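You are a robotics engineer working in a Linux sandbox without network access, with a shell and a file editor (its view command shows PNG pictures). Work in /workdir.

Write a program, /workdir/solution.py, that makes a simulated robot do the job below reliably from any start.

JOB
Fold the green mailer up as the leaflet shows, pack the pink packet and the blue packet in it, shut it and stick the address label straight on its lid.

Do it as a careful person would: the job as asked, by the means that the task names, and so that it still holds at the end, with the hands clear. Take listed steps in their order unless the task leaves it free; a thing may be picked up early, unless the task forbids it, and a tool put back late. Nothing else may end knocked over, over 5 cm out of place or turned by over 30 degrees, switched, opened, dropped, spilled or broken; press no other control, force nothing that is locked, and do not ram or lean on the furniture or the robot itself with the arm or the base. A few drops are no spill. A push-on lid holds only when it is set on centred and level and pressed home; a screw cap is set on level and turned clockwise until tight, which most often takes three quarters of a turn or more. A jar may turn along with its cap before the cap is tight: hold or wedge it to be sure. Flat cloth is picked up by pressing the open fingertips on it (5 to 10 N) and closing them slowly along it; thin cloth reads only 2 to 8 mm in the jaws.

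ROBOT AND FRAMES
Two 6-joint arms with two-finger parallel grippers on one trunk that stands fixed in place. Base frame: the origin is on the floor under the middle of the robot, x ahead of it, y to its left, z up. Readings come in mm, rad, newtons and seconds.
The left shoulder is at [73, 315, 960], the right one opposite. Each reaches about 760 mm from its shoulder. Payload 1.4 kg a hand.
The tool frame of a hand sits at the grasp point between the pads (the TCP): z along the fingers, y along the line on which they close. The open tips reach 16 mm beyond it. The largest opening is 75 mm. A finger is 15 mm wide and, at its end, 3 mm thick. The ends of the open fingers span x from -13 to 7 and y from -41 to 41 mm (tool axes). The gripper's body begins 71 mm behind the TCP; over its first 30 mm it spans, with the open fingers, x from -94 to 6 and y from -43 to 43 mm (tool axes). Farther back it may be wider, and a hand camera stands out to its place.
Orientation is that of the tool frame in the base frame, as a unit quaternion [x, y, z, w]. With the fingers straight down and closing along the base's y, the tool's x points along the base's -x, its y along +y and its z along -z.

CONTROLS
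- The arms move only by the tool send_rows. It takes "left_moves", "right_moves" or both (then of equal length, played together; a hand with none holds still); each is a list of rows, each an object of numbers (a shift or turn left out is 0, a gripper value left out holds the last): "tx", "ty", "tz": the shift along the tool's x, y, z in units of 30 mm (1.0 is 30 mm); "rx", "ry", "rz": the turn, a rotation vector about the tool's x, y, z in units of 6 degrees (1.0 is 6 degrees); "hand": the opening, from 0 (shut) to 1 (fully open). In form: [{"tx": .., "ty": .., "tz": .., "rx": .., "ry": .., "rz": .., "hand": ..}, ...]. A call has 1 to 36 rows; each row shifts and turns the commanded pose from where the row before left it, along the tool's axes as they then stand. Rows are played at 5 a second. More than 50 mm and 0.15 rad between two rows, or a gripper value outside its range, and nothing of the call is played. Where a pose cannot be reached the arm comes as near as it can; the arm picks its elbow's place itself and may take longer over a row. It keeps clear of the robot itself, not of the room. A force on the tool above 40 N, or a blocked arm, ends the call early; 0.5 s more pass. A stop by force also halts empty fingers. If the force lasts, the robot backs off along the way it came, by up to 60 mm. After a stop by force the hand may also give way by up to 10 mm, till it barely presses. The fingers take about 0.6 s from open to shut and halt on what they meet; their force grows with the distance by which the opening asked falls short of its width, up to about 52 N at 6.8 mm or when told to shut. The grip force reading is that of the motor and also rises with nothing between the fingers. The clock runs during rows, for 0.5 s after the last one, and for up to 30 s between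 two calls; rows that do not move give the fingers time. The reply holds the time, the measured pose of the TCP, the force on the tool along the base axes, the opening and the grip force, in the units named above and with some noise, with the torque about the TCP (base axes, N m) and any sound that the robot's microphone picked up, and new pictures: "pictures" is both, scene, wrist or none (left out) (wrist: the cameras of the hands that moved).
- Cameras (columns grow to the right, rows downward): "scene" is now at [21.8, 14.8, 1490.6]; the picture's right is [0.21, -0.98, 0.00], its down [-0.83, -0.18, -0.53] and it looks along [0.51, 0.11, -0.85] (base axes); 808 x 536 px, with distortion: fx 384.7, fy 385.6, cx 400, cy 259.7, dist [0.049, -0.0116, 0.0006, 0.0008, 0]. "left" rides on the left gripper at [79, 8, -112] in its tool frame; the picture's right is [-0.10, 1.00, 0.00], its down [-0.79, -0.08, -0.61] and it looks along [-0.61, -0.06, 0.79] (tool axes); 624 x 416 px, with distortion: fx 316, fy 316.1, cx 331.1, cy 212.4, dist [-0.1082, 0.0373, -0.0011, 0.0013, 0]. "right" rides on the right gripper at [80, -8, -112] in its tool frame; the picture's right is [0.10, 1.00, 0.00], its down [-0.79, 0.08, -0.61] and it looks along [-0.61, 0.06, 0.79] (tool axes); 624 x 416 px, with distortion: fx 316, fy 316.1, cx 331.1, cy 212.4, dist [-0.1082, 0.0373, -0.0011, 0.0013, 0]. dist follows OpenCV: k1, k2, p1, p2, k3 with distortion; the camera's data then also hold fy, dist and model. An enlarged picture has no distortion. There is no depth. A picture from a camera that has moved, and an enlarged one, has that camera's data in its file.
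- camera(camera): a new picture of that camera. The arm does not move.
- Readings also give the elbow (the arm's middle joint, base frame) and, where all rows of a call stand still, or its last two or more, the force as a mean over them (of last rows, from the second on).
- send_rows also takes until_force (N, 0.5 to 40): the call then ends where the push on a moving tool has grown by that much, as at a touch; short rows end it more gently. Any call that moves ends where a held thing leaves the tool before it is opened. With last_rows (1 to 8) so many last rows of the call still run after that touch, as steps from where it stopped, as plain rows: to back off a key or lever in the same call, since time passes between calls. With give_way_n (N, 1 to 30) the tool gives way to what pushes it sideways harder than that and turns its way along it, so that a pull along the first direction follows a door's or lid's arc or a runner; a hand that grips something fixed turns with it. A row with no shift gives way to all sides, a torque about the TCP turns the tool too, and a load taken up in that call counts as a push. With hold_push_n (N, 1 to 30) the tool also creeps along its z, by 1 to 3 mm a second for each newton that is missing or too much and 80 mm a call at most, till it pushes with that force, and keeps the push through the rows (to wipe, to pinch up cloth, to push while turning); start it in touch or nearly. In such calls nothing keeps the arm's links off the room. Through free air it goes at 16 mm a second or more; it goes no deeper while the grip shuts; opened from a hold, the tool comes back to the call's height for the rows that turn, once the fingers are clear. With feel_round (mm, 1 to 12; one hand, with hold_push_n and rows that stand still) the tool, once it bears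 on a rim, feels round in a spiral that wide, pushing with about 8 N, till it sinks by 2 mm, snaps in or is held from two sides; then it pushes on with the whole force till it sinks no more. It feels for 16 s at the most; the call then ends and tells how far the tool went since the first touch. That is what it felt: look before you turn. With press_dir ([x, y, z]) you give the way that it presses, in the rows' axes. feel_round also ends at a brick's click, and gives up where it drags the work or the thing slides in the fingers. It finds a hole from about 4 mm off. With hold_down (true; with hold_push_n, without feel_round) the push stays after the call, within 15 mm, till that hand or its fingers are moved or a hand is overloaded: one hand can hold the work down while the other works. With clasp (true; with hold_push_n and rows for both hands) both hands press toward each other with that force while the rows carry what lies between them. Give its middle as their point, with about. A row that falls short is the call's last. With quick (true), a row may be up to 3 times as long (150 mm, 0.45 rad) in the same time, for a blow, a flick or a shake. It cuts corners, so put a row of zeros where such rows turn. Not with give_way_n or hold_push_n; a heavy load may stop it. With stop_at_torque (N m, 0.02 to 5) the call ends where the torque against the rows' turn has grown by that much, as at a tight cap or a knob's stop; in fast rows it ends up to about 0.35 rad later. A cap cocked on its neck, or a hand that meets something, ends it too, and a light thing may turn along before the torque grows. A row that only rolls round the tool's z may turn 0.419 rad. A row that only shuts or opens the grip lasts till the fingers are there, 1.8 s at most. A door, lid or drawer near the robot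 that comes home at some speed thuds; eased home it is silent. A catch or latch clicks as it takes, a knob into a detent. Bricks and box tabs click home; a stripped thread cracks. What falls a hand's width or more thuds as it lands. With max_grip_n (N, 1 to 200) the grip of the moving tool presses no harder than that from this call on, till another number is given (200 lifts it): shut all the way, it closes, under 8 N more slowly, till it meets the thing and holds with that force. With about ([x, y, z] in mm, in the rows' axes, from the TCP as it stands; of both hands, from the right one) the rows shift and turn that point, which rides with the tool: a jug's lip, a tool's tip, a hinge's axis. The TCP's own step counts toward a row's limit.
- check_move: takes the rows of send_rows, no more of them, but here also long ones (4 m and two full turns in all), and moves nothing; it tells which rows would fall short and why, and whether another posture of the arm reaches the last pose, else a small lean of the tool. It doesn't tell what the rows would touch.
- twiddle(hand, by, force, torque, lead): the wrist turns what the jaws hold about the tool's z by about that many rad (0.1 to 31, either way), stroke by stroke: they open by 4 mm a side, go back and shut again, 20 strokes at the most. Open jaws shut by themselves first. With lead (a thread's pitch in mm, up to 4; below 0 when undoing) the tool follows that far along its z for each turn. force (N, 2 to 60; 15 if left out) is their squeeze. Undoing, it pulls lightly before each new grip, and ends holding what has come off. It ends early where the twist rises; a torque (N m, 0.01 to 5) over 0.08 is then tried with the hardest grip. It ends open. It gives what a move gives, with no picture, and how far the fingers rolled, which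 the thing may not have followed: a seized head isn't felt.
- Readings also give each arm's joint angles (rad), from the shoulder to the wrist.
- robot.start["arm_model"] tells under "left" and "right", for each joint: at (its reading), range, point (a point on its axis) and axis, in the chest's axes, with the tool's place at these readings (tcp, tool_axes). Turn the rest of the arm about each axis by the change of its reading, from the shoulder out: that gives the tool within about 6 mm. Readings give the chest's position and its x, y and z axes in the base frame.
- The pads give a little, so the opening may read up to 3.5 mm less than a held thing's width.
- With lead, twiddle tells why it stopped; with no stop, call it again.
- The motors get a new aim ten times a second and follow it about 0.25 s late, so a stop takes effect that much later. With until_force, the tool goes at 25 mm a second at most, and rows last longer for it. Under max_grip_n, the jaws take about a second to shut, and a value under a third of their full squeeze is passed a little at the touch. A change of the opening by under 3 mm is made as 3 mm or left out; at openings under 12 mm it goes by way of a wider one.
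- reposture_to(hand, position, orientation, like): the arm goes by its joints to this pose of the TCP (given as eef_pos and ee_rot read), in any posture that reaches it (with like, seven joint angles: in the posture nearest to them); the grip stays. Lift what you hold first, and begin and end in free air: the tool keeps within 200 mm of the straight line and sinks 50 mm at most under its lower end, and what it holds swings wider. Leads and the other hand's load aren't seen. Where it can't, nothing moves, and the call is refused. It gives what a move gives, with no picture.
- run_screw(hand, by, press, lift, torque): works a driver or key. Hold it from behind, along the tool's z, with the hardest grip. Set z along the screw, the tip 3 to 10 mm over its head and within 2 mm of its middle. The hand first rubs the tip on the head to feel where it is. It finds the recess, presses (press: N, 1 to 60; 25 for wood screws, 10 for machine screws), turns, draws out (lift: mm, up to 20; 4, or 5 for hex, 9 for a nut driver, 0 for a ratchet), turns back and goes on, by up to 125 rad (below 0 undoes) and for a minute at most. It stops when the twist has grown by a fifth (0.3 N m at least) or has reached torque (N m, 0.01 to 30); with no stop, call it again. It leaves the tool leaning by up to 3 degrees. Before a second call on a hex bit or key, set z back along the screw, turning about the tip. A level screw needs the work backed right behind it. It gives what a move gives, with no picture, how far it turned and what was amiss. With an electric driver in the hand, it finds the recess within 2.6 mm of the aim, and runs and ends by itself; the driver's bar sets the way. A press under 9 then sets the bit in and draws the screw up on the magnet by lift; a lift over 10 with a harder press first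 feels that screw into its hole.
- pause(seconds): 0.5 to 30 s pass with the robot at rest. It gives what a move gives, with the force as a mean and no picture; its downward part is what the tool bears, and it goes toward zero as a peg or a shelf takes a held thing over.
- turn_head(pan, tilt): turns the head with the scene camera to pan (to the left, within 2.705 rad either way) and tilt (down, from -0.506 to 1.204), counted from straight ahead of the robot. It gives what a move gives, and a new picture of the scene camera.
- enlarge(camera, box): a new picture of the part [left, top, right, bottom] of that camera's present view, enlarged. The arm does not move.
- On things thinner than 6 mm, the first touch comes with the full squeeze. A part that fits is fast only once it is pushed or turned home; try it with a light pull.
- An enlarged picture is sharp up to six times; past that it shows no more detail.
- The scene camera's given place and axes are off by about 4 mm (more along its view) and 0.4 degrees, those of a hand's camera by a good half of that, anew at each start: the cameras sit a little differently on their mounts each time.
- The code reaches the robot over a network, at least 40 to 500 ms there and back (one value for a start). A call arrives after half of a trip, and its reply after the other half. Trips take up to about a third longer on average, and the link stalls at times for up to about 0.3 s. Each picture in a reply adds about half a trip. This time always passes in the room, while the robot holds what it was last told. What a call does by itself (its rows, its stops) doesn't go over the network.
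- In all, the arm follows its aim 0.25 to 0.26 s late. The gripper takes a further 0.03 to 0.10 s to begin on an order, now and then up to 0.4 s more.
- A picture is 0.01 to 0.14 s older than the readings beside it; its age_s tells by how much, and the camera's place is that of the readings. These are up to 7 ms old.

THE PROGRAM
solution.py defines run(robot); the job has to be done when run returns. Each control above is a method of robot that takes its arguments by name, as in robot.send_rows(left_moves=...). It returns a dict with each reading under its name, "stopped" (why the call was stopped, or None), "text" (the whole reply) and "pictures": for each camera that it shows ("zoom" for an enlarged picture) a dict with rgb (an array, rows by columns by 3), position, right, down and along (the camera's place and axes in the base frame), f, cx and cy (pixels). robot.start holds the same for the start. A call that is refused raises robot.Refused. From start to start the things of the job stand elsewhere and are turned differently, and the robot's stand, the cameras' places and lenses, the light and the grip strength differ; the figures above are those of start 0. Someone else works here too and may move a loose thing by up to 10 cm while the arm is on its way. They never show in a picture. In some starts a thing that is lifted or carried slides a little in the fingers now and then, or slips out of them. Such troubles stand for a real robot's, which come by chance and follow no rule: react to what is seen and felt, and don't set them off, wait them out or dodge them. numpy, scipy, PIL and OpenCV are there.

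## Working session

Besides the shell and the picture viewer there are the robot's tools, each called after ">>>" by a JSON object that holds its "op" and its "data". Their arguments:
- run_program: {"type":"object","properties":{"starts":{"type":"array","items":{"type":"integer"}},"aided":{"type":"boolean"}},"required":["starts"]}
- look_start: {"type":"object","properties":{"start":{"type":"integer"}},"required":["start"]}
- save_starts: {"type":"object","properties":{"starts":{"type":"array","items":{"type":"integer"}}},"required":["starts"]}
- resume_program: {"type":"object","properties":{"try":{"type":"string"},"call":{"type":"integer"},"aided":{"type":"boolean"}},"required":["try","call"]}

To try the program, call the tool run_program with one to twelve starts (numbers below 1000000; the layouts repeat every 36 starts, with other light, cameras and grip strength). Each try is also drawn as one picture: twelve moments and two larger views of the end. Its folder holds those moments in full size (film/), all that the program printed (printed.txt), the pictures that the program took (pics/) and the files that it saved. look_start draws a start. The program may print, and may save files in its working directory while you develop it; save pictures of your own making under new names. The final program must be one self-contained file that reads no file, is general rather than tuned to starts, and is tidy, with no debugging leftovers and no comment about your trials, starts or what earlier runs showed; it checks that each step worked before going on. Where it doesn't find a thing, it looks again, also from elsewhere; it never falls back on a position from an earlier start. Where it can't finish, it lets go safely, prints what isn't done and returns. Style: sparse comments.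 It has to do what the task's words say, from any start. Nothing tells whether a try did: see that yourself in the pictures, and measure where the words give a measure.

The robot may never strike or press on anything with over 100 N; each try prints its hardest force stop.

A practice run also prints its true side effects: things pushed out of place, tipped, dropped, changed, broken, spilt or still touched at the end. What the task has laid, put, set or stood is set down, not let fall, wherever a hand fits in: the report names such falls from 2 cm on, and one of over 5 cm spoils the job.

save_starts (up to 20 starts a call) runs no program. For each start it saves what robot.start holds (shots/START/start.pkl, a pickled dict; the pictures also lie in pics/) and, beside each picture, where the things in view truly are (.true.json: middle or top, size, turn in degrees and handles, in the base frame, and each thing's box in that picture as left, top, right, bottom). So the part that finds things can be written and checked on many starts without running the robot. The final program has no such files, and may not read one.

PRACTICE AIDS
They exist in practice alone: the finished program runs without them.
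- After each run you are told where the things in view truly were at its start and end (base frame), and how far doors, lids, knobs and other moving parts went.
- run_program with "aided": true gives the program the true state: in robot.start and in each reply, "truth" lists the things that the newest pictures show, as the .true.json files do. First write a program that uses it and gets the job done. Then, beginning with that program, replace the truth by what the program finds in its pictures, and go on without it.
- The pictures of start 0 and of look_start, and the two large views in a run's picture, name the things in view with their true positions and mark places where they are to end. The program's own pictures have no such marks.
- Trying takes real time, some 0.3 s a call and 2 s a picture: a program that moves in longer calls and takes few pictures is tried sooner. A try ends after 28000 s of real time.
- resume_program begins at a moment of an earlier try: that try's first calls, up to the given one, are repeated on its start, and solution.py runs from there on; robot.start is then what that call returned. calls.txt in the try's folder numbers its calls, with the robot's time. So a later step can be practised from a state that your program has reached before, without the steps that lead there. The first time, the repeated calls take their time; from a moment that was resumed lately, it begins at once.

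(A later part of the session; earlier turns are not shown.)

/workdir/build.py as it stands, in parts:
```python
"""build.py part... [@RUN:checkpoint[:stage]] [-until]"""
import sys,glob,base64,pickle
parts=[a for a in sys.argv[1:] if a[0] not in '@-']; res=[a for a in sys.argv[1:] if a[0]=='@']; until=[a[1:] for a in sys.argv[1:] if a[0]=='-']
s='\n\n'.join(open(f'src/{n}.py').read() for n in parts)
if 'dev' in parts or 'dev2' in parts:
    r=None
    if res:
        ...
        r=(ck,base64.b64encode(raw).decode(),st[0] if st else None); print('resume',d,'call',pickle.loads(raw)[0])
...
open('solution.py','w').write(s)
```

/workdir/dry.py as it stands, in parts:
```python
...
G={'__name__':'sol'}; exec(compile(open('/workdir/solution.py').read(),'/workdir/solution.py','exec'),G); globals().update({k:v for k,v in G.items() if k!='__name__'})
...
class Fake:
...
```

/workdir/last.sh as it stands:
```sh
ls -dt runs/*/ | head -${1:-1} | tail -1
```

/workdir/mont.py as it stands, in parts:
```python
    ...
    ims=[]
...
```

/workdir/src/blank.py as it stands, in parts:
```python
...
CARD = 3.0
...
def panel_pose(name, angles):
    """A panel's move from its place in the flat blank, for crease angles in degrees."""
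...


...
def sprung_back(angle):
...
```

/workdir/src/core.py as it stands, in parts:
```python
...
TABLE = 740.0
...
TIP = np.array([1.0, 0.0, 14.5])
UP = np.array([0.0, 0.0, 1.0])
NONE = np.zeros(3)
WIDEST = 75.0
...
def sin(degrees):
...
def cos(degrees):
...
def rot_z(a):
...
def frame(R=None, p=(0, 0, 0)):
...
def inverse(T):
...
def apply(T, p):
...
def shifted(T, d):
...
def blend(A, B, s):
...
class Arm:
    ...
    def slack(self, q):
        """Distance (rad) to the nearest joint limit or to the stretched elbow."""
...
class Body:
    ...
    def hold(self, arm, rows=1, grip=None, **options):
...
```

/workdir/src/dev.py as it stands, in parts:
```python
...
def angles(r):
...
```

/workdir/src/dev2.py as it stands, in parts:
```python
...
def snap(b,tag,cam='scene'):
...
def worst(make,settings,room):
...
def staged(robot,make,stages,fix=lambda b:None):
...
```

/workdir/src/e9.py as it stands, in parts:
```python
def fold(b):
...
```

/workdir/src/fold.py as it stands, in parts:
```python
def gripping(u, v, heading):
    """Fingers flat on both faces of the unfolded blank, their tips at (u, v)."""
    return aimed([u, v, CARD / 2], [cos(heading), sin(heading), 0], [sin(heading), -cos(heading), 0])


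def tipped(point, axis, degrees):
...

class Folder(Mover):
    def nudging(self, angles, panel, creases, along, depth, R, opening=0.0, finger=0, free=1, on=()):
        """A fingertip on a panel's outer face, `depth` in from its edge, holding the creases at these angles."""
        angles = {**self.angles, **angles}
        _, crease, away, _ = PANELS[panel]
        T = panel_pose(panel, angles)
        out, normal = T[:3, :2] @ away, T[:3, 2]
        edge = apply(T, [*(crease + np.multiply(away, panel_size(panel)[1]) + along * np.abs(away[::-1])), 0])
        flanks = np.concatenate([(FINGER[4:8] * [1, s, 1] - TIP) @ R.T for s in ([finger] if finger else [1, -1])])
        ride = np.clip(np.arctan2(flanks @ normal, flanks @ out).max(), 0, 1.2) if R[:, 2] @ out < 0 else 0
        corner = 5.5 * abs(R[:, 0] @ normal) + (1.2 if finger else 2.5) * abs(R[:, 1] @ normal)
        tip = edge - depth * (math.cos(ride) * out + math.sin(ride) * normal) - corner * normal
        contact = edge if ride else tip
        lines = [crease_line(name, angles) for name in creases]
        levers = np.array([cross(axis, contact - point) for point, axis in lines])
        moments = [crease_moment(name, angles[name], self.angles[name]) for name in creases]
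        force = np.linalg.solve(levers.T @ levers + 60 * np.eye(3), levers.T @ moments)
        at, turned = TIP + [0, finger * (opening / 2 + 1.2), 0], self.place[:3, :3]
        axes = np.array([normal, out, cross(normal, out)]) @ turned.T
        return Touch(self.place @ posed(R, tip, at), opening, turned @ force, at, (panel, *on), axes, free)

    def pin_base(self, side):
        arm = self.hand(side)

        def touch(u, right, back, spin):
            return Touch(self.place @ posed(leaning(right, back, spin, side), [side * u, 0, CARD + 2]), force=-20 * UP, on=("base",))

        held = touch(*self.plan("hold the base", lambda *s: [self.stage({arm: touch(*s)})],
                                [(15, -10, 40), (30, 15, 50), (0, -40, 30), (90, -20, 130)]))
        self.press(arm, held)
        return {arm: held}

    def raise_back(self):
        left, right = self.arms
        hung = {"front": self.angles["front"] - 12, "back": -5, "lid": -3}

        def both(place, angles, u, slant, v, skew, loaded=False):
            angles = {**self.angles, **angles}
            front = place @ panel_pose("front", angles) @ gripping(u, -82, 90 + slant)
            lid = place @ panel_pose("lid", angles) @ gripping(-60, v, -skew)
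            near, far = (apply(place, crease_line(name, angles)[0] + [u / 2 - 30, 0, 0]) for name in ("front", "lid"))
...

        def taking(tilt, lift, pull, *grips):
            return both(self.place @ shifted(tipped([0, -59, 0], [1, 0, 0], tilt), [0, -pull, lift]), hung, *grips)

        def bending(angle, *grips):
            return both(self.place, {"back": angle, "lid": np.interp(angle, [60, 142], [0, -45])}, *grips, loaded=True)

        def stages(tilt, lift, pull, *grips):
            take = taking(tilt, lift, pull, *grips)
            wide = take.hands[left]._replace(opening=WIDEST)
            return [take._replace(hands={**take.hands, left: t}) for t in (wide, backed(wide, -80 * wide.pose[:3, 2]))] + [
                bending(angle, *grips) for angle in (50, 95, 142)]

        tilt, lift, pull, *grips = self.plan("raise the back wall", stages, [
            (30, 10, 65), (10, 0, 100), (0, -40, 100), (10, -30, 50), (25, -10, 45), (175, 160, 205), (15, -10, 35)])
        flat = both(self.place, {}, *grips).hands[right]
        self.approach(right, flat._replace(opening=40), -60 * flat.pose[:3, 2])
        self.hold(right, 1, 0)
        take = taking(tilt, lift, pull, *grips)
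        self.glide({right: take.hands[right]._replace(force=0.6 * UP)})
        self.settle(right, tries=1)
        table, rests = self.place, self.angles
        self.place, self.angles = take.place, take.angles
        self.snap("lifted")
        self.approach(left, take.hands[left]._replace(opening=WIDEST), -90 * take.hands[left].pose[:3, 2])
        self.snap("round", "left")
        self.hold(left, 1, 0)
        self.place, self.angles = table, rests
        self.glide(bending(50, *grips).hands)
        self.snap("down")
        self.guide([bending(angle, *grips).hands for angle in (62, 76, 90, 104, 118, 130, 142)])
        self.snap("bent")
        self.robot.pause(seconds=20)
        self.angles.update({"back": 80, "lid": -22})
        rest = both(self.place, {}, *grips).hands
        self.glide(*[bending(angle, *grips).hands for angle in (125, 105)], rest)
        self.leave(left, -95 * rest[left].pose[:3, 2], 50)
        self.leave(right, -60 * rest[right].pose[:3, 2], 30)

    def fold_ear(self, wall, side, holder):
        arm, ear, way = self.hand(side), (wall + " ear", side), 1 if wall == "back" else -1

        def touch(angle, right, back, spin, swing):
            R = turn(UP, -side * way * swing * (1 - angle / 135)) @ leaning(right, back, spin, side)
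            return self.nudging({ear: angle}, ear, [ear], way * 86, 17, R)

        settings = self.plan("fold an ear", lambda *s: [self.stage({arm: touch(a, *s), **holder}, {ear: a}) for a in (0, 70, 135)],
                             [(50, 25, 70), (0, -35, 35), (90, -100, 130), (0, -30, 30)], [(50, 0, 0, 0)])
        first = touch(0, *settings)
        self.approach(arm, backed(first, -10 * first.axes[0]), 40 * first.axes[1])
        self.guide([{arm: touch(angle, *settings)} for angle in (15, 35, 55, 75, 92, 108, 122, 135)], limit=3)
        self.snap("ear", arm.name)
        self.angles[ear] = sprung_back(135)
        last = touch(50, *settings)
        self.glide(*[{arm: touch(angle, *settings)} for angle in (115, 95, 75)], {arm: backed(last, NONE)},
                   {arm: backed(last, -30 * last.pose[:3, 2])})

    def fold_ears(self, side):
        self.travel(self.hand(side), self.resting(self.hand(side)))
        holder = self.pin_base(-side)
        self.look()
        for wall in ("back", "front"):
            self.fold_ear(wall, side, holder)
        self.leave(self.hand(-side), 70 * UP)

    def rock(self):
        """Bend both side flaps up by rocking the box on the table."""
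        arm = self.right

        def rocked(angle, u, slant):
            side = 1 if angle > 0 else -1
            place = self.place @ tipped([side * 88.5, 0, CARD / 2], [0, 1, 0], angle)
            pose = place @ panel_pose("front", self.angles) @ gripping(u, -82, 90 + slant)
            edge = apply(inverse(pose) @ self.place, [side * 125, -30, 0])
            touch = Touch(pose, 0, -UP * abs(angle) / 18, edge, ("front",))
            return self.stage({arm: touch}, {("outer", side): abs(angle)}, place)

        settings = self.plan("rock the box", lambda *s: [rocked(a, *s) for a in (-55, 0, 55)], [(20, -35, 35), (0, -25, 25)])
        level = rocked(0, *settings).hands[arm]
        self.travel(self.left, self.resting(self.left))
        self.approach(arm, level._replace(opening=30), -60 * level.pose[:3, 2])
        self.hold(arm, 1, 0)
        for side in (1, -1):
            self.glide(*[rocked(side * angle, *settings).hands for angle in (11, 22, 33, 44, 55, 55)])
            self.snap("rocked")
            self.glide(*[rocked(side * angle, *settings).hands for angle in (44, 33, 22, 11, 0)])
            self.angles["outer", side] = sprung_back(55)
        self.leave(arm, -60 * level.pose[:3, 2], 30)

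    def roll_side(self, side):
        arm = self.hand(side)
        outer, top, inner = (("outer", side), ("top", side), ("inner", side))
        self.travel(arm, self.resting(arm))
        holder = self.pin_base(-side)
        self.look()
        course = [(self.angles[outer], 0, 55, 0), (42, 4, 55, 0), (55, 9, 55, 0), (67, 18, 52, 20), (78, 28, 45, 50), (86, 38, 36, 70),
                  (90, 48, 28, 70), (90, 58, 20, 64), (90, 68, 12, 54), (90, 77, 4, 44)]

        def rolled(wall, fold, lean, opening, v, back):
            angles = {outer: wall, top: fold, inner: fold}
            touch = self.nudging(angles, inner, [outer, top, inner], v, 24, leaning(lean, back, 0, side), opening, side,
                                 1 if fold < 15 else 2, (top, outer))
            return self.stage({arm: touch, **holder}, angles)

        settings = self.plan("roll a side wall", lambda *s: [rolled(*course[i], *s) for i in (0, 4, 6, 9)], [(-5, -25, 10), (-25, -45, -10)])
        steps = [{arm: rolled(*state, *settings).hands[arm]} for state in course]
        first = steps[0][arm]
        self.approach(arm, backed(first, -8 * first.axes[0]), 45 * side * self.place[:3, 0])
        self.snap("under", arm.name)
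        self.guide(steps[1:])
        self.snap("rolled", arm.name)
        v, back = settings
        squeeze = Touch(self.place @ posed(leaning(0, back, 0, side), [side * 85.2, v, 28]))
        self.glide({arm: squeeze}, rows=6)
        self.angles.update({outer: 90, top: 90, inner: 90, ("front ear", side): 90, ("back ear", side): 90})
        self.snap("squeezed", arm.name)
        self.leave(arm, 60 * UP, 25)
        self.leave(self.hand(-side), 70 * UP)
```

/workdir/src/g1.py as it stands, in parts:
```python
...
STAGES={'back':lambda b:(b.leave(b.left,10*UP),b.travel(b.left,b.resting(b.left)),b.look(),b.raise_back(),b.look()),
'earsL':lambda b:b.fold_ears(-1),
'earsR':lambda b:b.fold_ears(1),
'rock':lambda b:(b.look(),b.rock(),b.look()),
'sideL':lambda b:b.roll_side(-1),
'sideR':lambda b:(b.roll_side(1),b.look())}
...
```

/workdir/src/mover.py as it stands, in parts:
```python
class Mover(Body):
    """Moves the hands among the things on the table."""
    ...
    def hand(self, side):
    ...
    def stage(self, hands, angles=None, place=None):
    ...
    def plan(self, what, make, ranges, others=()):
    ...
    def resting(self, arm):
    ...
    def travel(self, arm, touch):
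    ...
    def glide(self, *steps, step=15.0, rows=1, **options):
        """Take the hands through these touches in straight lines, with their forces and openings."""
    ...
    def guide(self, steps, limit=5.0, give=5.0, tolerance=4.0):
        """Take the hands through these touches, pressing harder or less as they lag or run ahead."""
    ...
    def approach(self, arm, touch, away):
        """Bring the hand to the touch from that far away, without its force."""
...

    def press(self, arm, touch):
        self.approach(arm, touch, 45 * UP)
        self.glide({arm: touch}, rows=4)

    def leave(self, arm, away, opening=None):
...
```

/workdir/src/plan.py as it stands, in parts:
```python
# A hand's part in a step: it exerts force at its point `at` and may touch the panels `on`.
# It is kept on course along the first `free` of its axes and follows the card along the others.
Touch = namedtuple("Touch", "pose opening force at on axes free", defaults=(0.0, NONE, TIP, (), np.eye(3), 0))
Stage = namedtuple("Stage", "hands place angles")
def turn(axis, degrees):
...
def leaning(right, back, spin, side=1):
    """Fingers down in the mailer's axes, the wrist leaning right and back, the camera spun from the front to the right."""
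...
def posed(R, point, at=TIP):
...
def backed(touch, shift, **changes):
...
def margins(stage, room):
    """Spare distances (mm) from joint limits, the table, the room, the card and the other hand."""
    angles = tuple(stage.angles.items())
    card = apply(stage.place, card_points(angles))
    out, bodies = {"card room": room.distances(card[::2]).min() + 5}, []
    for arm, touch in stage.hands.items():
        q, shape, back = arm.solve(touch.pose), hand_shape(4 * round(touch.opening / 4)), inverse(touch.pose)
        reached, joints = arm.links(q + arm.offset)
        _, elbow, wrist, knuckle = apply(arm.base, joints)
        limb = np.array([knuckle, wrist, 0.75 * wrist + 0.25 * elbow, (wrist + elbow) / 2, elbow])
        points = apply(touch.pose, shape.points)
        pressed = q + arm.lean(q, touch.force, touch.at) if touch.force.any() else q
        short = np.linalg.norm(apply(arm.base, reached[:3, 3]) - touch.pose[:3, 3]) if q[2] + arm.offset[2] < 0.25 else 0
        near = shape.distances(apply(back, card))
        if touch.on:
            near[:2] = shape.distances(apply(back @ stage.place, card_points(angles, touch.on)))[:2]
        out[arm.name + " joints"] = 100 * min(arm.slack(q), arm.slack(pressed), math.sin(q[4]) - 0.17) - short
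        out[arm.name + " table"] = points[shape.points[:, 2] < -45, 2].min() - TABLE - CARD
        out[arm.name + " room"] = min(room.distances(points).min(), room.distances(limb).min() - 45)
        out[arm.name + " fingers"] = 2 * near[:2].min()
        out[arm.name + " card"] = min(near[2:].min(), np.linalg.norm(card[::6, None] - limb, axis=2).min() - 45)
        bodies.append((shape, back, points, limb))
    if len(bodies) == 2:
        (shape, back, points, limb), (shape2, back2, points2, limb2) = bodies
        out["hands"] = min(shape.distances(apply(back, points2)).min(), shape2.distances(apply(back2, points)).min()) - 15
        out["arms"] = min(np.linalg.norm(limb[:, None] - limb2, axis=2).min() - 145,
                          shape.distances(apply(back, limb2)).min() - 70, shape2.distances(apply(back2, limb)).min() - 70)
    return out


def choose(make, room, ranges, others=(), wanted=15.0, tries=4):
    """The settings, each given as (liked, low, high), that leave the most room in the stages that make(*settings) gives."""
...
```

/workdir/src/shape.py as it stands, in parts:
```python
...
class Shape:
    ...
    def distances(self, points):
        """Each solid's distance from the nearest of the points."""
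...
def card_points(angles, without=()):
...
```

View /workdir/tmp/a.png

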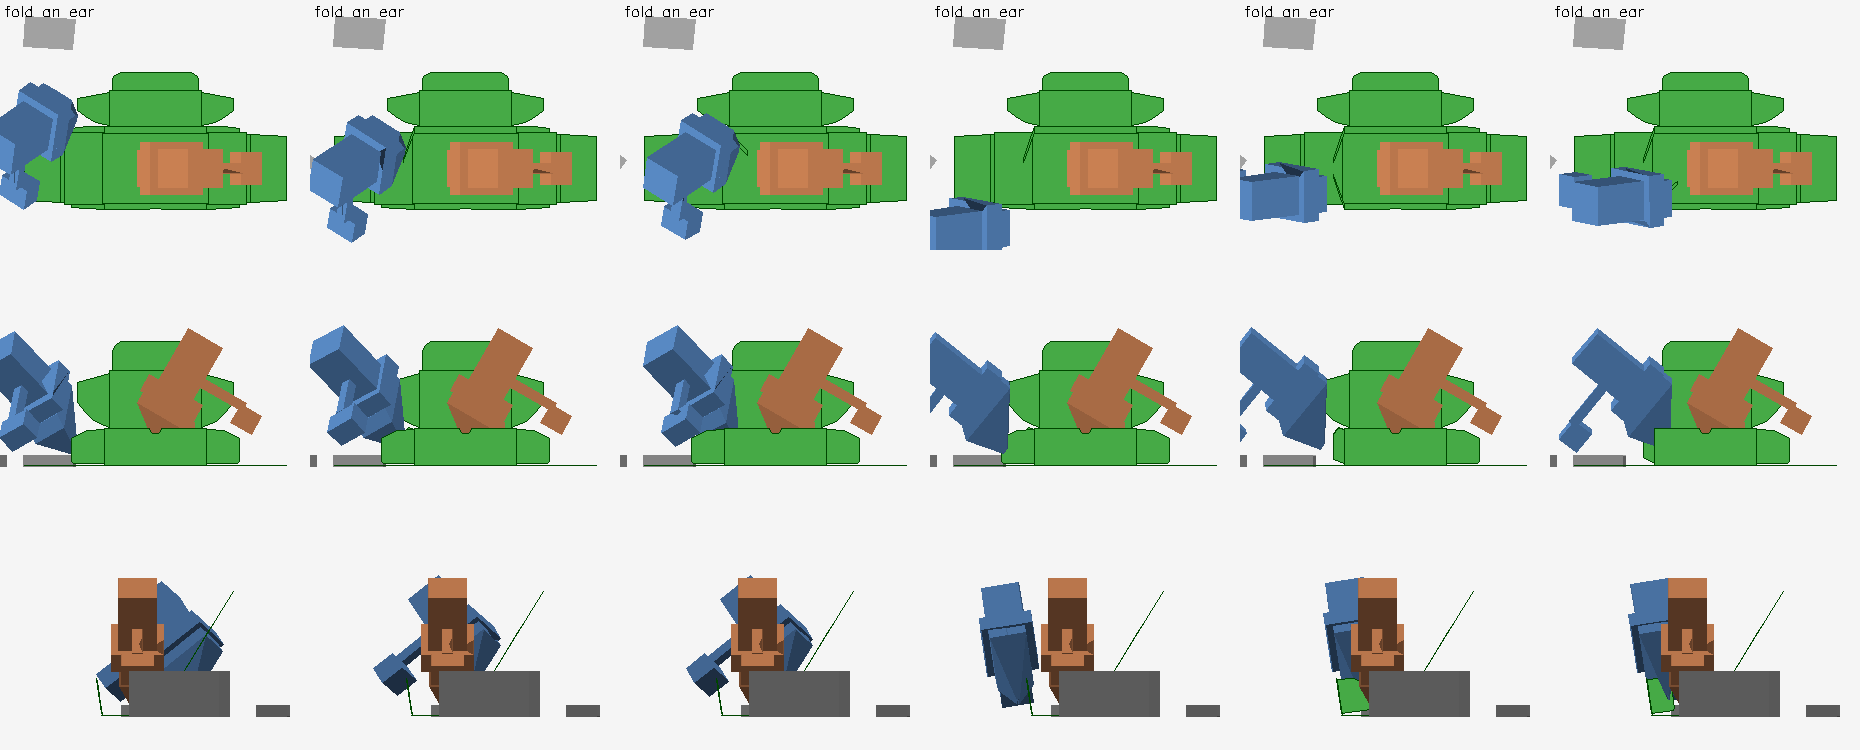

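```bash
cd /workdir && python3 - <<'E'
s=open('src/plan.py').read()
s=s.replace('''and may touch the panels `on`.''','''and may touch the panels `on` or the card within `near` of it.''')
s=s.replace('"pose opening force at on axes free", defaults=(0.0, NONE, TIP, (), np.eye(3), 0))','"pose opening force at on axes free near", defaults=(0.0, NONE, TIP, (), np.eye(3), 0, 0))')
s=s.replace('''        near = shape.distances(apply(back, card))
        if touch.on:
            near[:2] = shape.distances(apply(back @ stage.place, card_points(angles, touch.on)))[:2]
''','''        near = shape.distances(apply(back, card))
        if touch.on or touch.near:
            others = apply(back @ stage.place, card_points(angles, touch.on))
            near[:2] = shape.distances(others[((others - touch.at) ** 2).sum(1) > touch.near ** 2])[:2]
''')
s=s.replace('''{"card room": room.distances(card[::2]).min() + 5}, []''','''{"card room": room.distances(card[::2]).min() + 5, "card table": card[:, 2].min() - TABLE + 20}, []''')
open('src/plan.py','w').write(s)
s=open('src/fold.py').read()
s=s.replace("free=1, on=()):","free=1):").replace("at, (panel, *on), axes, free)","at, (), axes, free, depth + 10)").replace('force=-20 * UP, on=("base",))','force=-20 * UP, near=25)')
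s=s.replace("1 if fold < 15 else 2, (top, outer))","1 if fold < 15 else 2)")
s=s.replace('''        def taking(tilt, lift, pull, *grips):
            return both(self.place @ shifted(tipped([0, -59, 0], [1, 0, 0], tilt), [0, -pull, lift]), hung, *grips)
''','''        def taking(tilt, roll, yaw, lift, pull, *grips):
            R = turn(UP, yaw) @ turn([0, 1, 0], roll) @ turn([1, 0, 0], tilt)
            return both(self.place @ posed(R, [0, -59 - pull, lift + 222 * sin(roll)], [0, -59, 0]), hung, *grips)
''')
s=s.replace('''        def stages(tilt, lift, pull, *grips):
            take = taking(tilt, lift, pull, *grips)''','''        def stages(*settings):
            take, grips = taking(*settings), settings[5:]''')
s=s.replace('''        tilt, lift, pull, *grips = self.plan("raise the back wall", stages, [
            (30, 10, 65), (10, 0, 100), (0, -40, 100), (10, -30, 50), (25, -10, 45), (175, 160, 205), (15, -10, 35)])
''','''        settings = self.plan("raise the back wall", stages, [
            (30, 5, 65), (5, 0, 30), (0, -40, 40), (15, 10, 100), (0, -40, 100), (10, -30, 50), (25, -10, 45), (180, 160, 205), (20, -10, 40)])
        grips = settings[5:]
''')
s=s.replace("        take = taking(tilt, lift, pull, *grips)\n","        take = taking(*settings)\n")
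i=s.index("    def rock(self)"); j=s.index("    def roll_side")
s=s[:i]+'''    def rock(self, side):
        """Bend a side flap up by tipping the box onto it."""
        arm = self.hand(side)

        def rocked(angle, u, slant):
            place = self.place @ tipped([side * 88.5, 0, CARD / 2], [0, side, 0], angle)
            pose = place @ panel_pose("front", self.angles) @ gripping(side * u, -82, 90 + side * slant, side)
            edge = apply(inverse(pose) @ self.place, [side * 125, -30, 0])
            return self.stage({arm: Touch(pose, 0, -UP * angle / 18, edge, ("front",))}, {("outer", side): angle}, place)

        settings = self.plan("tip the box", lambda *s: [rocked(a, *s) for a in (0, 55)], [(0, -45, 45), (-10, -35, 25)])
        level = rocked(0, *settings).hands[arm]
        self.travel(self.hand(-side), self.resting(self.hand(-side)))
        self.approach(arm, level._replace(opening=30), -60 * level.pose[:3, 2])
        self.hold(arm, 1, 0)
        self.glide(*[rocked(angle, *settings).hands for angle in (11, 22, 33, 44, 55, 55)])
        self.snap("rocked")
        self.glide(*[rocked(angle, *settings).hands for angle in (44, 33, 22, 11, 0)])
        self.angles["outer", side] = sprung_back(55)
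        self.leave(arm, -60 * level.pose[:3, 2], 30)

'''+s[j:]
s=s.replace("def gripping(u, v, heading):","def gripping(u, v, heading, camera=1):").replace("[sin(heading), -cos(heading), 0])","[camera * sin(heading), -camera * cos(heading), 0])")
s=s.replace("[(50, 25, 70), (0, -35, 35), (90, -100, 130), (0, -30, 30)], [(50, 0, 0, 0)])","[(55, 25, 72), (0, -35, 35), (0, -100, 130), (0, -30, 30)], [(50, 0, -80, 0)])").replace("for a in (0, 70, 135)]","for a in (0, 45, 90, 135)]")
open('src/fold.py','w').write(s)
s=open('src/g1.py').read()
i=s.index("'rock'")
s=s[:i]+"""'rockR':lambda b:(b.look(),b.rock(1)),
'sideR':lambda b:b.roll_side(1),
'rockL':lambda b:(b.look(),b.rock(-1)),
'sideL':lambda b:(b.roll_side(-1),b.look())}
def run(robot): staged(robot,None,STAGES,fix)
"""
open('src/g1.py','w').write(s)
E
python3 build.py core blank shape plan mover fold dev2 cal25 g1 @40:raise_base:back && time python3 dry.py "roll a" 2>&1 | cut -c1-200
```

```text
resume runs/040_start25 call 77
plan raise the back wall [ 31.8  11.3   3.7  19.    0.3  24.4  19.8 186.2  12.3] {'left card': (11, 0), 'left joints': (8, 2)} 0.4s
Traceback (most recent call last):
  File "/workdir/dry.py", line 41, in <module>
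    try: G['run'](Fake())
         ~~~~~~~~^^^^^^^^
  File "/workdir/solution.py", line 984, in run
    def run(robot): staged(robot,None,STAGES,fix)
                    ~~~~~~^^^^^^^^^^^^^^^^^^^^^^^
  File "/workdir/solution.py", line 956, in staged
    try: stages[n](b)
         ~~~~~~~~~^^^
  File "/workdir/solution.py", line 977, in <lambda>
    STAGES={'back':lambda b:(b.leave(b.left,10*UP),b.travel(b.left,b.resting(b.left)),b.look(),b.raise_back(),b.look()),
                                                                                               ~~~~~~~~~~~~^^
  File "/workdir/solution.py", line 793, in raise_back
    self.approach(left, take.hands[left]._replace(opening=WIDEST), -90 * take.hands[left].pose[:3, 2])
    ~~~~~~~~~~~~~^^^^^^^^^^^^^^^^^^^^^^^^^^^^^^^^^^^^^^^^^^^^^^^^^^^^^^^^^^^^^^^^^^^^^^^^^^^^^^^^^^^^^
  File "/workdir/solution.py", line 692, in approach
    self.travel(arm, backed(touch, away))
    ~~~~~~~~~~~^^^^^^^^^^^^^^^^^^^^^^^^^^
  File "/workdir/solution.py", line 646, in travel
    if not self.play({arm: arm.check(path)}, {arm: touch.opening / WIDEST}, {arm: np.zeros((len(path), 6))}):
                           ~~~~~~~~~^^^^^^
  File "/workdir/solution.py", line 210, in check
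    raise Failed(f"the {self.name} arm does not reach (joints {np.round(worst, 2).tolist()})")
sol.Failed: the left arm does not reach (joints [-0.06, 1.3, 0.25, 1.56, 0.31, -0.26])
real	0m0.882s
user	0m1.051s
sys	0m0.035s
```

View /workdir/tmp/a.png

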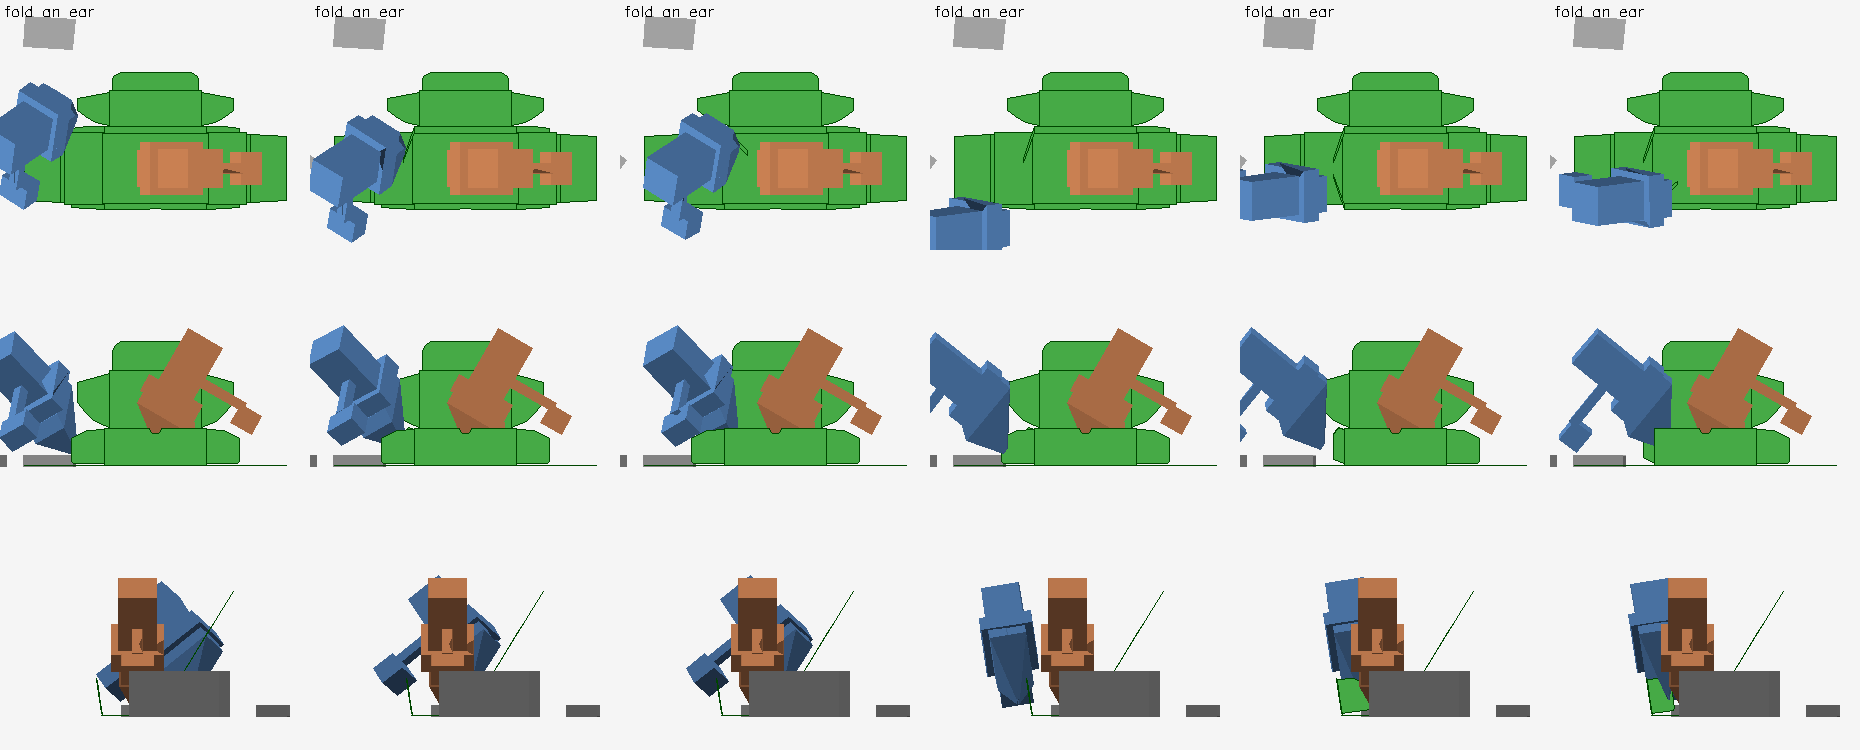

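```bash
cd /workdir && python3 - <<'E'
s=open('src/plan.py').read()
s=s.replace("100 * min(arm.slack(q), arm.slack(pressed), math.sin(q[4]) - 0.17) - short","min(slack, slack * math.sin(q[4]), 100 * math.sin(q[4]) - 17) - short")
s=s.replace("        short = np","        slack = 100 * min(arm.slack(q), arm.slack(pressed))\n        short = np")
open('src/plan.py','w').write(s)
s=open('src/fold.py').read()
s=s.replace("backed(wide, -80 * wide.pose[:3, 2])","backed(wide, -85 * take.place[:3, 0])").replace("-90 * take.hands[left].pose[:3, 2]","-85 * take.place[:3, 0]")
open('src/fold.py','w').write(s)
E
python3 build.py core blank shape plan mover fold dev2 cal25 g1 @40:raise_base:back && time python3 dry.py "roll a" 2>&1 | grep -v '^ ' | cut -c1-200
```

```text
resume runs/040_start25 call 77
plan raise the back wall [ 30.4  11.9  23.   23.1  -1.4   3.5  27.2 188.5  11.1] {'left card': (12, 4), 'left joints': (4, 2)} 1.8s
== earsL 36 s
plan hold the base [15. 30.  0. 90.] {} 0.0s
plan fold an ear [ 37.1 -19.7 -39.2 -16. ] {'left card': (12, 3)} 0.4s
plan fold an ear [ 41.3 -11.6 -33.9   3.8] {'left room': (12, 0), 'left fingers': (8, 3)} 0.2s
== earsR 79 s
plan hold the base [15. 30.  0. 90.] {} 0.0s
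plan fold an ear [ 40.8  -3.  -90.5  -9.7] {'right table': (11, 0), 'right fingers': (7, 0)} 1.3s
Traceback (most recent call last):
sol.Failed: the right arm does not reach (joints [0.01, 1.6, 0.23, 1.48, 0.85, 1.08])
real	0m5.226s
user	0m4.729s
sys	0m0.702s
```

```bash
cd /workdir && python3 - <<'E'
s=open('src/fold.py').read()
i=s.index("        settings = self.plan(\"fold an ear\""); j=s.index("        self.guide([{arm: touch(angle")
s=s[:i]+'''        def stages(*settings):
            first = touch(0, *settings)
            return [self.stage({arm: backed(first, 30 * first.axes[1] - 10 * first.axes[0]), **holder})] + [
                self.stage({arm: touch(a, *settings), **holder}, {ear: a}) for a in (0, 45, 90, 135)]

        settings = self.plan("fold an ear", stages, [(45, 25, 72), (-10, -35, 35), (-40, -100, 130), (0, -30, 30)], [(50, 0, -80, 0), (65, 0, 20, 0)])
        first = touch(0, *settings)
        self.approach(arm, backed(first, -10 * first.axes[0]), 30 * first.axes[1])
'''+s[j:]
open('src/fold.py','w').write(s)
E
cat > tmp/feas.py <<'E'
import sys,itertools
src=open('/workdir/dry.py').read().split("os.chdir")[0]; exec(src)
OUT=[]
def plan(b,what,make,ranges,others=()):
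    s,least=choose(make,b.room,ranges,others); w=worst(make,s,b.room); k=min(w,key=lambda k:w[k]) if w else ''
    if 'hold' not in what: OUT.append('%3.0f %-14s%s %s'%(least,k,w[k][1] if w else ' ',s.round().astype(int).tolist()))
    return s
Mover.plan=plan
for n in 'travel glide guide hold approach press leave'.split(): setattr(Mover,n,lambda *a,**k:None)
def test(op,angles,Xs,Ys,yaws):
    for X,Y,yaw in itertools.product(Xs,Ys,yaws):
        b=G.get('Job',Folder)(Fake()); b.place=frame(rot_z(math.radians(yaw)),[X,Y,740]); b.angles.update(angles); OUT.clear(); op(b); print(X,Y,yaw,' | '.join(OUT),flush=True)
W={'front':82,'back':80,'lid':-22}; EARS={**W,**{(w+' ear',s):70 for w in('front','back') for s in(1,-1)}}
BOX={'front':90,'back':90,'lid':-22,**{(n,s):90 for n in('front ear','back ear','outer','top','inner') for s in(1,-1)}}
exec(sys.argv[1])
E
python3 build.py core blank shape plan mover fold dev2 cal25 g1 @40:raise_base:back; (python3 tmp/feas.py "test(lambda b:b.fold_ears(1),W,(320,350,380,410),(-80,0,80),(-90,))" > tmp/o1 & python3 tmp/feas.py "test(lambda b:(b.rock(1),b.roll_side(1)),EARS,(320,350,380,410),(-80,0,80),(-90,));test(lambda b:b.raise_back(),{'front':82},(330,380),(-80,0,80),(-90,-75))" > tmp/o2; wait); cat tmp/o1 tmp/o2
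```

```text
resume runs/040_start25 call 77
320 -80 -90  10 right fingers 1 [42, -19, -40, -19] |  13                 [37, 8, -64, -8]
320 0 -90  10 right fingers 1 [42, -19, -40, -19] |  13                 [38, 7, -64, -16]
320 80 -90  10 right fingers 1 [42, -19, -40, -19] |  13                 [37, 7, -64, -8]
350 -80 -90  10 right fingers 1 [42, -19, -40, -19] |  11 right fingers 1 [38, 4, -76, -5]
350 0 -90  10 right fingers 1 [42, -19, -40, -19] |  12 right fingers 1 [38, 4, -77, -18]
350 80 -90  10 right fingers 1 [42, -19, -40, -19] |  10 right table   0 [40, 1, -70, -5]
380 -80 -90  10 right fingers 1 [42, -19, -40, -19] |  12 right fingers 4 [46, -9, -41, 0]
380 0 -90  10 right fingers 1 [42, -19, -40, -19] |  12 right fingers 4 [46, -9, -41, 0]
380 80 -90  10 right fingers 1 [42, -19, -40, -19] |  12 right fingers 4 [46, -9, -41, 0]
410 -80 -90  10 right fingers 1 [42, -19, -40, -19] |  11 right fingers 4 [45, -10, -40, 0]
410 0 -90  10 right fingers 1 [42, -19, -40, -19] |  11 right fingers 4 [45, -10, -40, 0]
410 80 -90  10 right fingers 1 [42, -19, -40, -19] |  11 right fingers 4 [45, -10, -40, 0]
320 -80 -90  15                 [3, -7] |  -7 hands         3 [-20, -10]
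320 0 -90  15                 [8, 3] |  -7 hands         3 [-20, -10]
320 80 -90   2 right room    0 [30, 11] |  -7 hands         3 [-20, -10]
350 -80 -90  15                 [3, -7] |  -7 hands         3 [-24, -10]
350 0 -90   8 right room    0 [29, -18] |  -7 hands         3 [-24, -10]
350 80 -90  10 right room    0 [28, -17] |  -7 hands         3 [-24, -10]
380 -80 -90  15                 [3, -7] |  -7 hands         3 [-24, -10]
380 0 -90  15                 [3, -7] |  -7 hands         3 [-24, -10]
380 80 -90  15                 [3, -7] |  -7 hands         3 [-24, -10]
410 -80 -90  15                 [3, -7] |  -7 hands         3 [-24, -10]
410 0 -90  15                 [3, -7] |  -7 hands         3 [-24, -10]
410 80 -90  15                 [4, -8] |  -7 hands         3 [-24, -10]
330 -80 -90   3 left joints   2 [16, 15, 30, 22, -17, -2, 32, 188, 9]
330 -80 -75   9 left room     4 [17, 16, 15, 34, 2, 24, 35, 183, 15]
330 0 -90   4 left joints   2 [24, 19, 23, 42, -6, 16, 26, 182, 16]
330 0 -75   4 left joints   2 [22, 19, 13, 30, 0, 9, 24, 185, 14]
330 80 -90 -15 left joints   2 [26, 26, 36, 15, -1, 4, 26, 160, 16]
330 80 -75   4 left joints   2 [30, 16, 22, 13, -20, 18, 29, 181, 16]
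380 -80 -90   3 left joints   2 [29, 7, 38, 15, -16, 8, 25, 186, 13]
380 -80 -75  11 left joints   2 [25, 9, 17, 16, -11, 10, 27, 192, 9]
380 0 -90   3 left joints   2 [25, 18, 22, 19, 6, -11, 32, 175, 15]
380 0 -75   4 left joints   2 [33, 15, 15, 26, -4, 7, 28, 189, 11]
380 80 -90 -67 left joints   2 [19, 18, 26, 12, 16, -13, 32, 160, 14]
380 80 -75   4 left joints   2 [31, 16, 19, 17, 17, 14, 28, 180, 16]
```

```bash
cd /workdir && python3 - <<'E'
s=open('src/fold.py').read()
i=s.index("    def pin_base"); j=s.index("    def raise_back")
s=s[:i]+'''    def pinning(self, side, u, right, back, spin):
        pose = self.place @ posed(leaning(right, back, spin, side), [side * u, 0, CARD + 2])
        return {self.hand(side): Touch(pose, force=-20 * UP, near=25)}

'''+s[j:]
s=s.replace("class Folder","PIN = [(20, -10, 45), (35, 15, 55), (0, -40, 30), (90, -20, 130)]\n\n\nclass Folder")
s=s.replace('''        holder = self.pin_base(-side)
        self.look()
        for wall''','''        holder = self.pinning(-side, *self.plan("hold the base", lambda *s: [self.stage(self.pinning(-side, *s))], PIN))
        self.press(holder)
        self.look()
        for wall''')
s=s.replace('''        holder = self.pin_base(-side)
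        self.look()
        course''','''        course''')
s=s.replace("def rolled(wall, fold, lean, opening, v, back):","def rolled(wall, fold, lean, opening, v, back, *pin):").replace("return self.stage({arm: touch, **holder}, angles)","return self.stage({arm: touch, **self.pinning(-side, *pin)}, angles)")
s=s.replace("[(-5, -25, 10), (-25, -45, -10)])\n","[(-5, -25, 10), (-20, -45, -5)] + PIN)\n        self.press(self.pinning(-side, *settings[2:]))\n        self.look()\n").replace("v, back = settings\n","v, back = settings[:2]\n")
s=s.replace("def raise_back(self):","def raise_back(self, target):")
s=s.replace("return both(self.place @ posed(R,","return both(target @ posed(R,").replace('''return both(self.place, {"back": angle, "lid": np.interp(angle, [60, 142], [0, -45])}''','''return both(target, {"back": angle, "lid": np.interp(angle, [85, 142], [0, -45])}''')
s=s.replace('''        def stages(*settings):
            take, grips''','''        def lowering(share, take, *grips):
            angles = {**hung, "front": hung["front"] + 12 * share, "back": -5 + 85 * share}
            return both(blend(take.place, target, share), angles, *grips, loaded=True)

        def stages(*settings):
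            take, grips''')
s=s.replace('''            return [take._replace(hands={**take.hands, left: t}) for t in (wide, backed(wide, -85 * take.place[:3, 0]))] + [
                bending(angle, *grips) for angle in (50, 95, 142)]
''','''            eased = both(target, {"back": 92, "lid": -22}, *grips)
            out = backed(eased.hands[left], -85 * eased.hands[left].pose[:3, 2], opening=WIDEST)
            return [take._replace(hands={**take.hands, left: t}) for t in (wide, backed(wide, -85 * take.place[:3, 0]))] + [
                lowering(0.5, take, *grips), bending(80, *grips), bending(142, *grips), eased._replace(hands={left: out})]
''')
s=s.replace("self.glide(bending(50, *grips).hands)","self.glide(*[lowering(share, take, *grips).hands for share in np.linspace(0.1, 1, 10)])").replace("(62, 76, 90, 104, 118, 130, 142)","(90, 104, 118, 130, 142)")
s=s.replace("table, rests = self.place, self.angles","rests = self.angles").replace("= table, rests","= target, rests")
s=s.replace('rest = both(self.place, {}, *grips).hands','rest = both(target, {"back": 92}, *grips).hands').replace("self.leave(left, -95 * rest[left].pose[:3, 2], 50)","self.leave(left, -85 * rest[left].pose[:3, 2], WIDEST)")
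open('src/fold.py','w').write(s)
s=open('src/mover.py').read()
s=s.replace('''    def press(self, arm, touch):
''','''    def press(self, hands):
        (arm, touch), = hands.items()
''')
open('src/mover.py','w').write(s)
s=open('src/g1.py').read()
s=s.replace("b.raise_back()","b.raise_back(frame(rot_z(math.radians(-85)),[375,0,740]))")
open('src/g1.py','w').write(s)
E
python3 build.py core blank shape plan mover fold dev2 cal25 g1 @40:raise_base:back && time python3 dry.py "roll a" 2>&1 | grep -v '^ ' | cut -c1-200
```

```text
resume runs/040_start25 call 77
plan raise the back wall [ 31.6  15.9  19.3  34.2 -15.4   6.2  30.3 183.5  14.4] {'left card': (10, 0), 'left joints': (6, 5)} 2.0s
== earsL 35 s
plan hold the base [20. 35.  0. 90.] {} 0.0s
plan fold an ear [ 42.4 -18.8 -40.  -18.7] {'left fingers': (10, 1)} 0.2s
plan fold an ear [ 39.3  -2.1 -53.4  -9.9] {} 0.3s
== earsR 80 s
plan hold the base [20. 35.  0. 90.] {} 0.0s
plan fold an ear [ 43.1 -18.3 -38.6 -19.1] {'right fingers': (10, 1)} 0.2s
plan fold an ear [ 45. -10. -40.   0.] {'right fingers': (11, 4)} 0.1s
== rockR 126 s
plan tip the box [ 5.1 -8.1] {} 0.0s
== sideR 149 s
plan roll a side wall [ -4.8 -19.8  21.3  36.4   0.7  88.9] {'right fingers': (8, 3), 'hands': (10, 3)} 0.3s
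== rockL 182 s
plan tip the box [ 19.8 -10.9] {} 0.0s
== sideL 199 s
plan roll a side wall [-9.2 -9.2 19.7 33.9 -1.6 90.1] {'left fingers': (8, 0), 'right card': (11, 0), 'hands': (4, 3)} 1.5s
== end 232 s
real	0m7.108s
user	0m6.398s
sys	0m0.900s
```

>>> {"op": "resume_program", "data": {"try": "runs/040_start25", "call": 77, "aided": true}}

```text
start 25: the program ran to its end; ended at 213 s after 45 calls; force stops 1, the hardest at 40 N; side effects: order box is still touched; picture: runs/044_start25/film.png
truly, at the start (base frame, mm): green mailer middle [390.0, -9.0, 742.0], turned -90.0 degrees; pink packet middle [367.0, 291.0, 749.0], turned -114.0 degrees; green mailer inside top [394.0, -9.0, 743.0], turned -90.0 degrees; blue packet middle [596.0, 221.0, 749.0], turned 99.0 degrees; address label middle [543.0, -362.0, 815.0], turned -86.0 degrees; green mailer right front ear middle [301.0, -120.0, 742.0], turned to -0.0 degrees (shut 90.0, open 0.0); green mailer right outer wall middle [390.0, -129.0, 742.0], turned to 0.0 degrees (shut 90.0, open 0.0); green mailer right wall top middle [390.0, -163.0, 742.0], turned to -0.0 degrees (shut 90.0, open 0.0); green mailer right inner wall middle [390.0, -198.0, 742.0], turned to -0.0 degrees (shut 90.0, open 0.0); green mailer front wall middle [300.0, -9.0, 742.0], turned to -0.0 degrees (shut 90.0, open 0.0); green mailer left front ear middle [301.0, 102.0, 742.0], turned to 0.0 degrees (shut 90.0, open 0.0); green mailer right back ear middle [479.0, -120.0, 742.0], turned to -0.0 degrees (shut 90.0, open 0.0); green mailer left wall top middle [390.0, 146.0, 742.0], turned to -0.0 degrees (shut 90.0, open 0.0); green mailer left outer wall middle [390.0, 111.0, 742.0], turned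 to 0.0 degrees (shut 90.0, open 0.0); green mailer left inner wall middle [390.0, 181.0, 742.0], turned to -0.0 degrees (shut 90.0, open 0.0); green mailer back wall middle [481.0, -8.0, 742.0], turned to -0.1 degrees (shut 90.0, open 0.0)
truly, at the end (base frame, mm): green mailer middle [383.0, -1.0, 742.0], turned -86.0 degrees; pink packet middle [367.0, 291.0, 749.0], turned -114.0 degrees; green mailer inside top [387.0, -1.0, 743.0], turned -86.0 degrees; blue packet middle [596.0, 221.0, 749.0], turned 99.0 degrees; address label middle [543.0, -362.0, 815.0], turned -86.0 degrees; green mailer front wall middle [318.0, -6.0, 772.0], turned to 77.9 degrees (shut 90.0, open 0.0); green mailer left back ear middle [463.0, 117.0, 742.0], turned to 0.3 degrees (shut 90.0, open 0.0); green mailer left inner wall middle [368.0, 188.0, 742.0], turned to 0.0 degrees (shut 90.0, open 0.0); green mailer right outer wall middle [392.0, -121.0, 742.0], turned to 0.7 degrees (shut 90.0, open 0.0); green mailer left wall top middle [371.0, 153.0, 742.0], turned to 0.1 degrees (shut 90.0, open 0.0); green mailer back wall middle [473.0, 6.0, 741.0], turned to -0.0 degrees (shut 90.0, open 0.0); green mailer right front ear middle [326.0, -117.0, 771.0], turned to -0.9 degrees (shut 90.0, open 0.0); green mailer left outer wall middle [374.0, 119.0, 742.0], turned to 0.2 degrees (shut 90.0, open 0.0); green mailer left lid wing middle [555.0, 113.0, 742.0], turned to 0.1 degrees (shut 90.0, open 0.0); green mailer right back ear middle [480.0, -105.0, 742.0], turned to 0.2 degrees (shut 90.0, open 0.0); green mailer right wall top middle [395.0, -155.0, 742.0], turned to 0.1 degrees (shut 90.0, open 0.0)
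truly, parts that move: green mailer right front ear turns from 90 (shut) to 0 (open) degrees: -0 at the start, -1 to -0 on the way, -0.9 at the end; green mailer right outer wall turns from 90 (shut) to 0 (open) degrees: 0 at the start, 0 to 0.8 on the way, 0.7 at the end; green mailer right wall top turns from 90 (shut) to 0 (open) degrees: -0 at the start, -0 to 0.1 on the way, 0.1 at the end; green mailer right inner wall turns from 90 (shut) to 0 (open) degrees: -0 at the start, -0 to -0 on the way, -0 at the end; green mailer front wall turns from 90 (shut) to 0 (open) degrees: -0 at the start, -0 to 82.5 on the way, 77.9 at the end; green mailer left front ear turns from 90 (shut) to 0 (open) degrees: 0 at the start, -1 to 0 on the way, -0.9 at the end; green mailer right back ear turns from 90 (shut) to 0 (open) degrees: -0 at the start, -0 to 0.2 on the way, 0.2 at the end; green mailer left wall top turns from 90 (shut) to 0 (open) degrees: -0 at the start, -0 to 0.2 on the way, 0.1 at the end
```

```bash
cd /workdir && d=$(sh last.sh) && cut -c1-170 $d/log.txt | head -90 && python3 mont.py $(ls $d/s0*.png | head -12) -c 4 -w 440
```

```text
* look t 134.3 green [416, -2, 741] -77 tilt 0 front=82 open [0.0, 26.3]
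plan raise the back wall [ 27.   16.6  16.7  30.9   5.5  18.   22.5 183.5  14.4] {'left card': (10, 0), 'left joints': (6, 5)} 2.1s
* lifted t 146.1 green [363, 16, 836] -68 tilt 17 front=43 open [0.0, 2.2]
* round t 152.7 green [363, 17, 834] -68 tilt 17 front=42 open [74.8, 2.2]
* down t 158.9 green [402, 3, 747] -86 tilt 2 front=74 open [0.0, 2.2]
    l miss [-41.6  21.9   4.4] F [ 3.3 -2.8 -0. ] extra [-4.5]
    r miss [-27.2   1.4  -7.3] F [ 3.3  0.  -1. ] extra [-3.3]
    l miss [ 0.3 24.8 12.8] F [ 3.3 -2.8 -0. ] extra [-4.5]
    r miss [-3.4 -1.8 -2.8] F [ 3.3  0.  -1. ] extra [-3.7]
    l miss [ 9.6 18.3 13.4] F [ 3.7 -2.1 -0. ] extra [-3.5]
    r miss [ 2.6 -4.4 -0.4] F [ 3.1  0.  -1. ] extra [-3.4]
    l miss [ 1.6 18.6 12.5] F [ 3.7 -2.1 -0. ] extra [-3.4]
    r miss [ 1.5 -5.3 -0.6] F [ 3.1  0.  -1. ] extra [-3.2]
    l miss [-7.7 12.6 10.4] F [ 4.1 -1.3 -0. ] extra [-4.1]
    r miss [ 1.8 -6.3  0.1] F [ 3.  0. -1.] extra [-3.]
    l miss [ 0.  13.3  9.5] F [ 4.1 -1.3 -0. ] extra [-4.1]
    r miss [ 1.9 -6.3  0.1] F [ 3.  0. -1.] extra [-2.8]
    l miss [-4.2  6.6  8.3] F [ 4.4 -0.4 -0. ] extra [-4.6]
    r miss [ 1.1 -6.5 -0.1] F [ 3.2  0.  -1. ] extra [-2.6]
    l miss [-1.   7.4  7.7] F [ 4.4 -0.4 -0. ] extra [-4.7]
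    r miss [ 1.4 -7.1  0.2] F [ 3.2  0.  -1. ] extra [-2.5]
    l miss [-4.1  1.   4.9] F [ 4.8  1.  -0. ] extra [-5.]
    r miss [-3.9 -6.9 -0.4] F [ 3.7  0.  -1. ] extra [-2.9]
    l miss [-1.4 -1.7  3.9] F [ 4.8  1.  -0. ] extra [-5.]
    r miss [-4.2 -6.2 -1.2] F [ 3.7  0.  -1. ] extra [-3.4]
    l miss [-0.9 -6.4  2.4] F [ 4.8  1.  -0. ] extra [-5.]
    r miss [-2.3 -6.7 -1. ] F [ 3.7  0.  -1. ] extra [-3.7]
    l miss [ -1.6 -10.1   0.5] F [ 4.8  1.  -0. ] extra [-5.]
    r miss [-1.8 -6.7 -0.3] F [ 3.7  0.  -1. ] extra [-3.9]
* bent t 170.8 green [378, -7, 742] -85 tilt 0 front=82 open [0.0, 2.2]
* look t 198.9 green [383, -2, 742] -85 tilt 0 front=78 open [74.8, 30.2]
== ck earsL call 114 t 198.9 real 118
plan hold the base [20. 35.  0. 90.] {} 0.0s
* look t 208.5 green [383, -2, 741] -85 tilt 0 front=78 open [0.0, 0.0]
plan fold an ear [ 29.7  13.5 110.2  24.5] {'card table': (-43, 0), 'left table': (10, 0), 'left room': (11, 0), 'left fingers': (11, 2), 'hands': (8, 4)} 1.0s
!! 212.9 stops so far: 1, the hardest at 40 N | stopped in row 12 (left hand): the force on the tool passed its limit at 40 N (the readings are from after the stop); the 
FAILED the left arm was stopped on its way
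* failed t 212.9 green [383, -1, 742] -86 tilt 0 front=78 open [0.0, 0.0]
== ck end call 122 t 212.9 real 136
```

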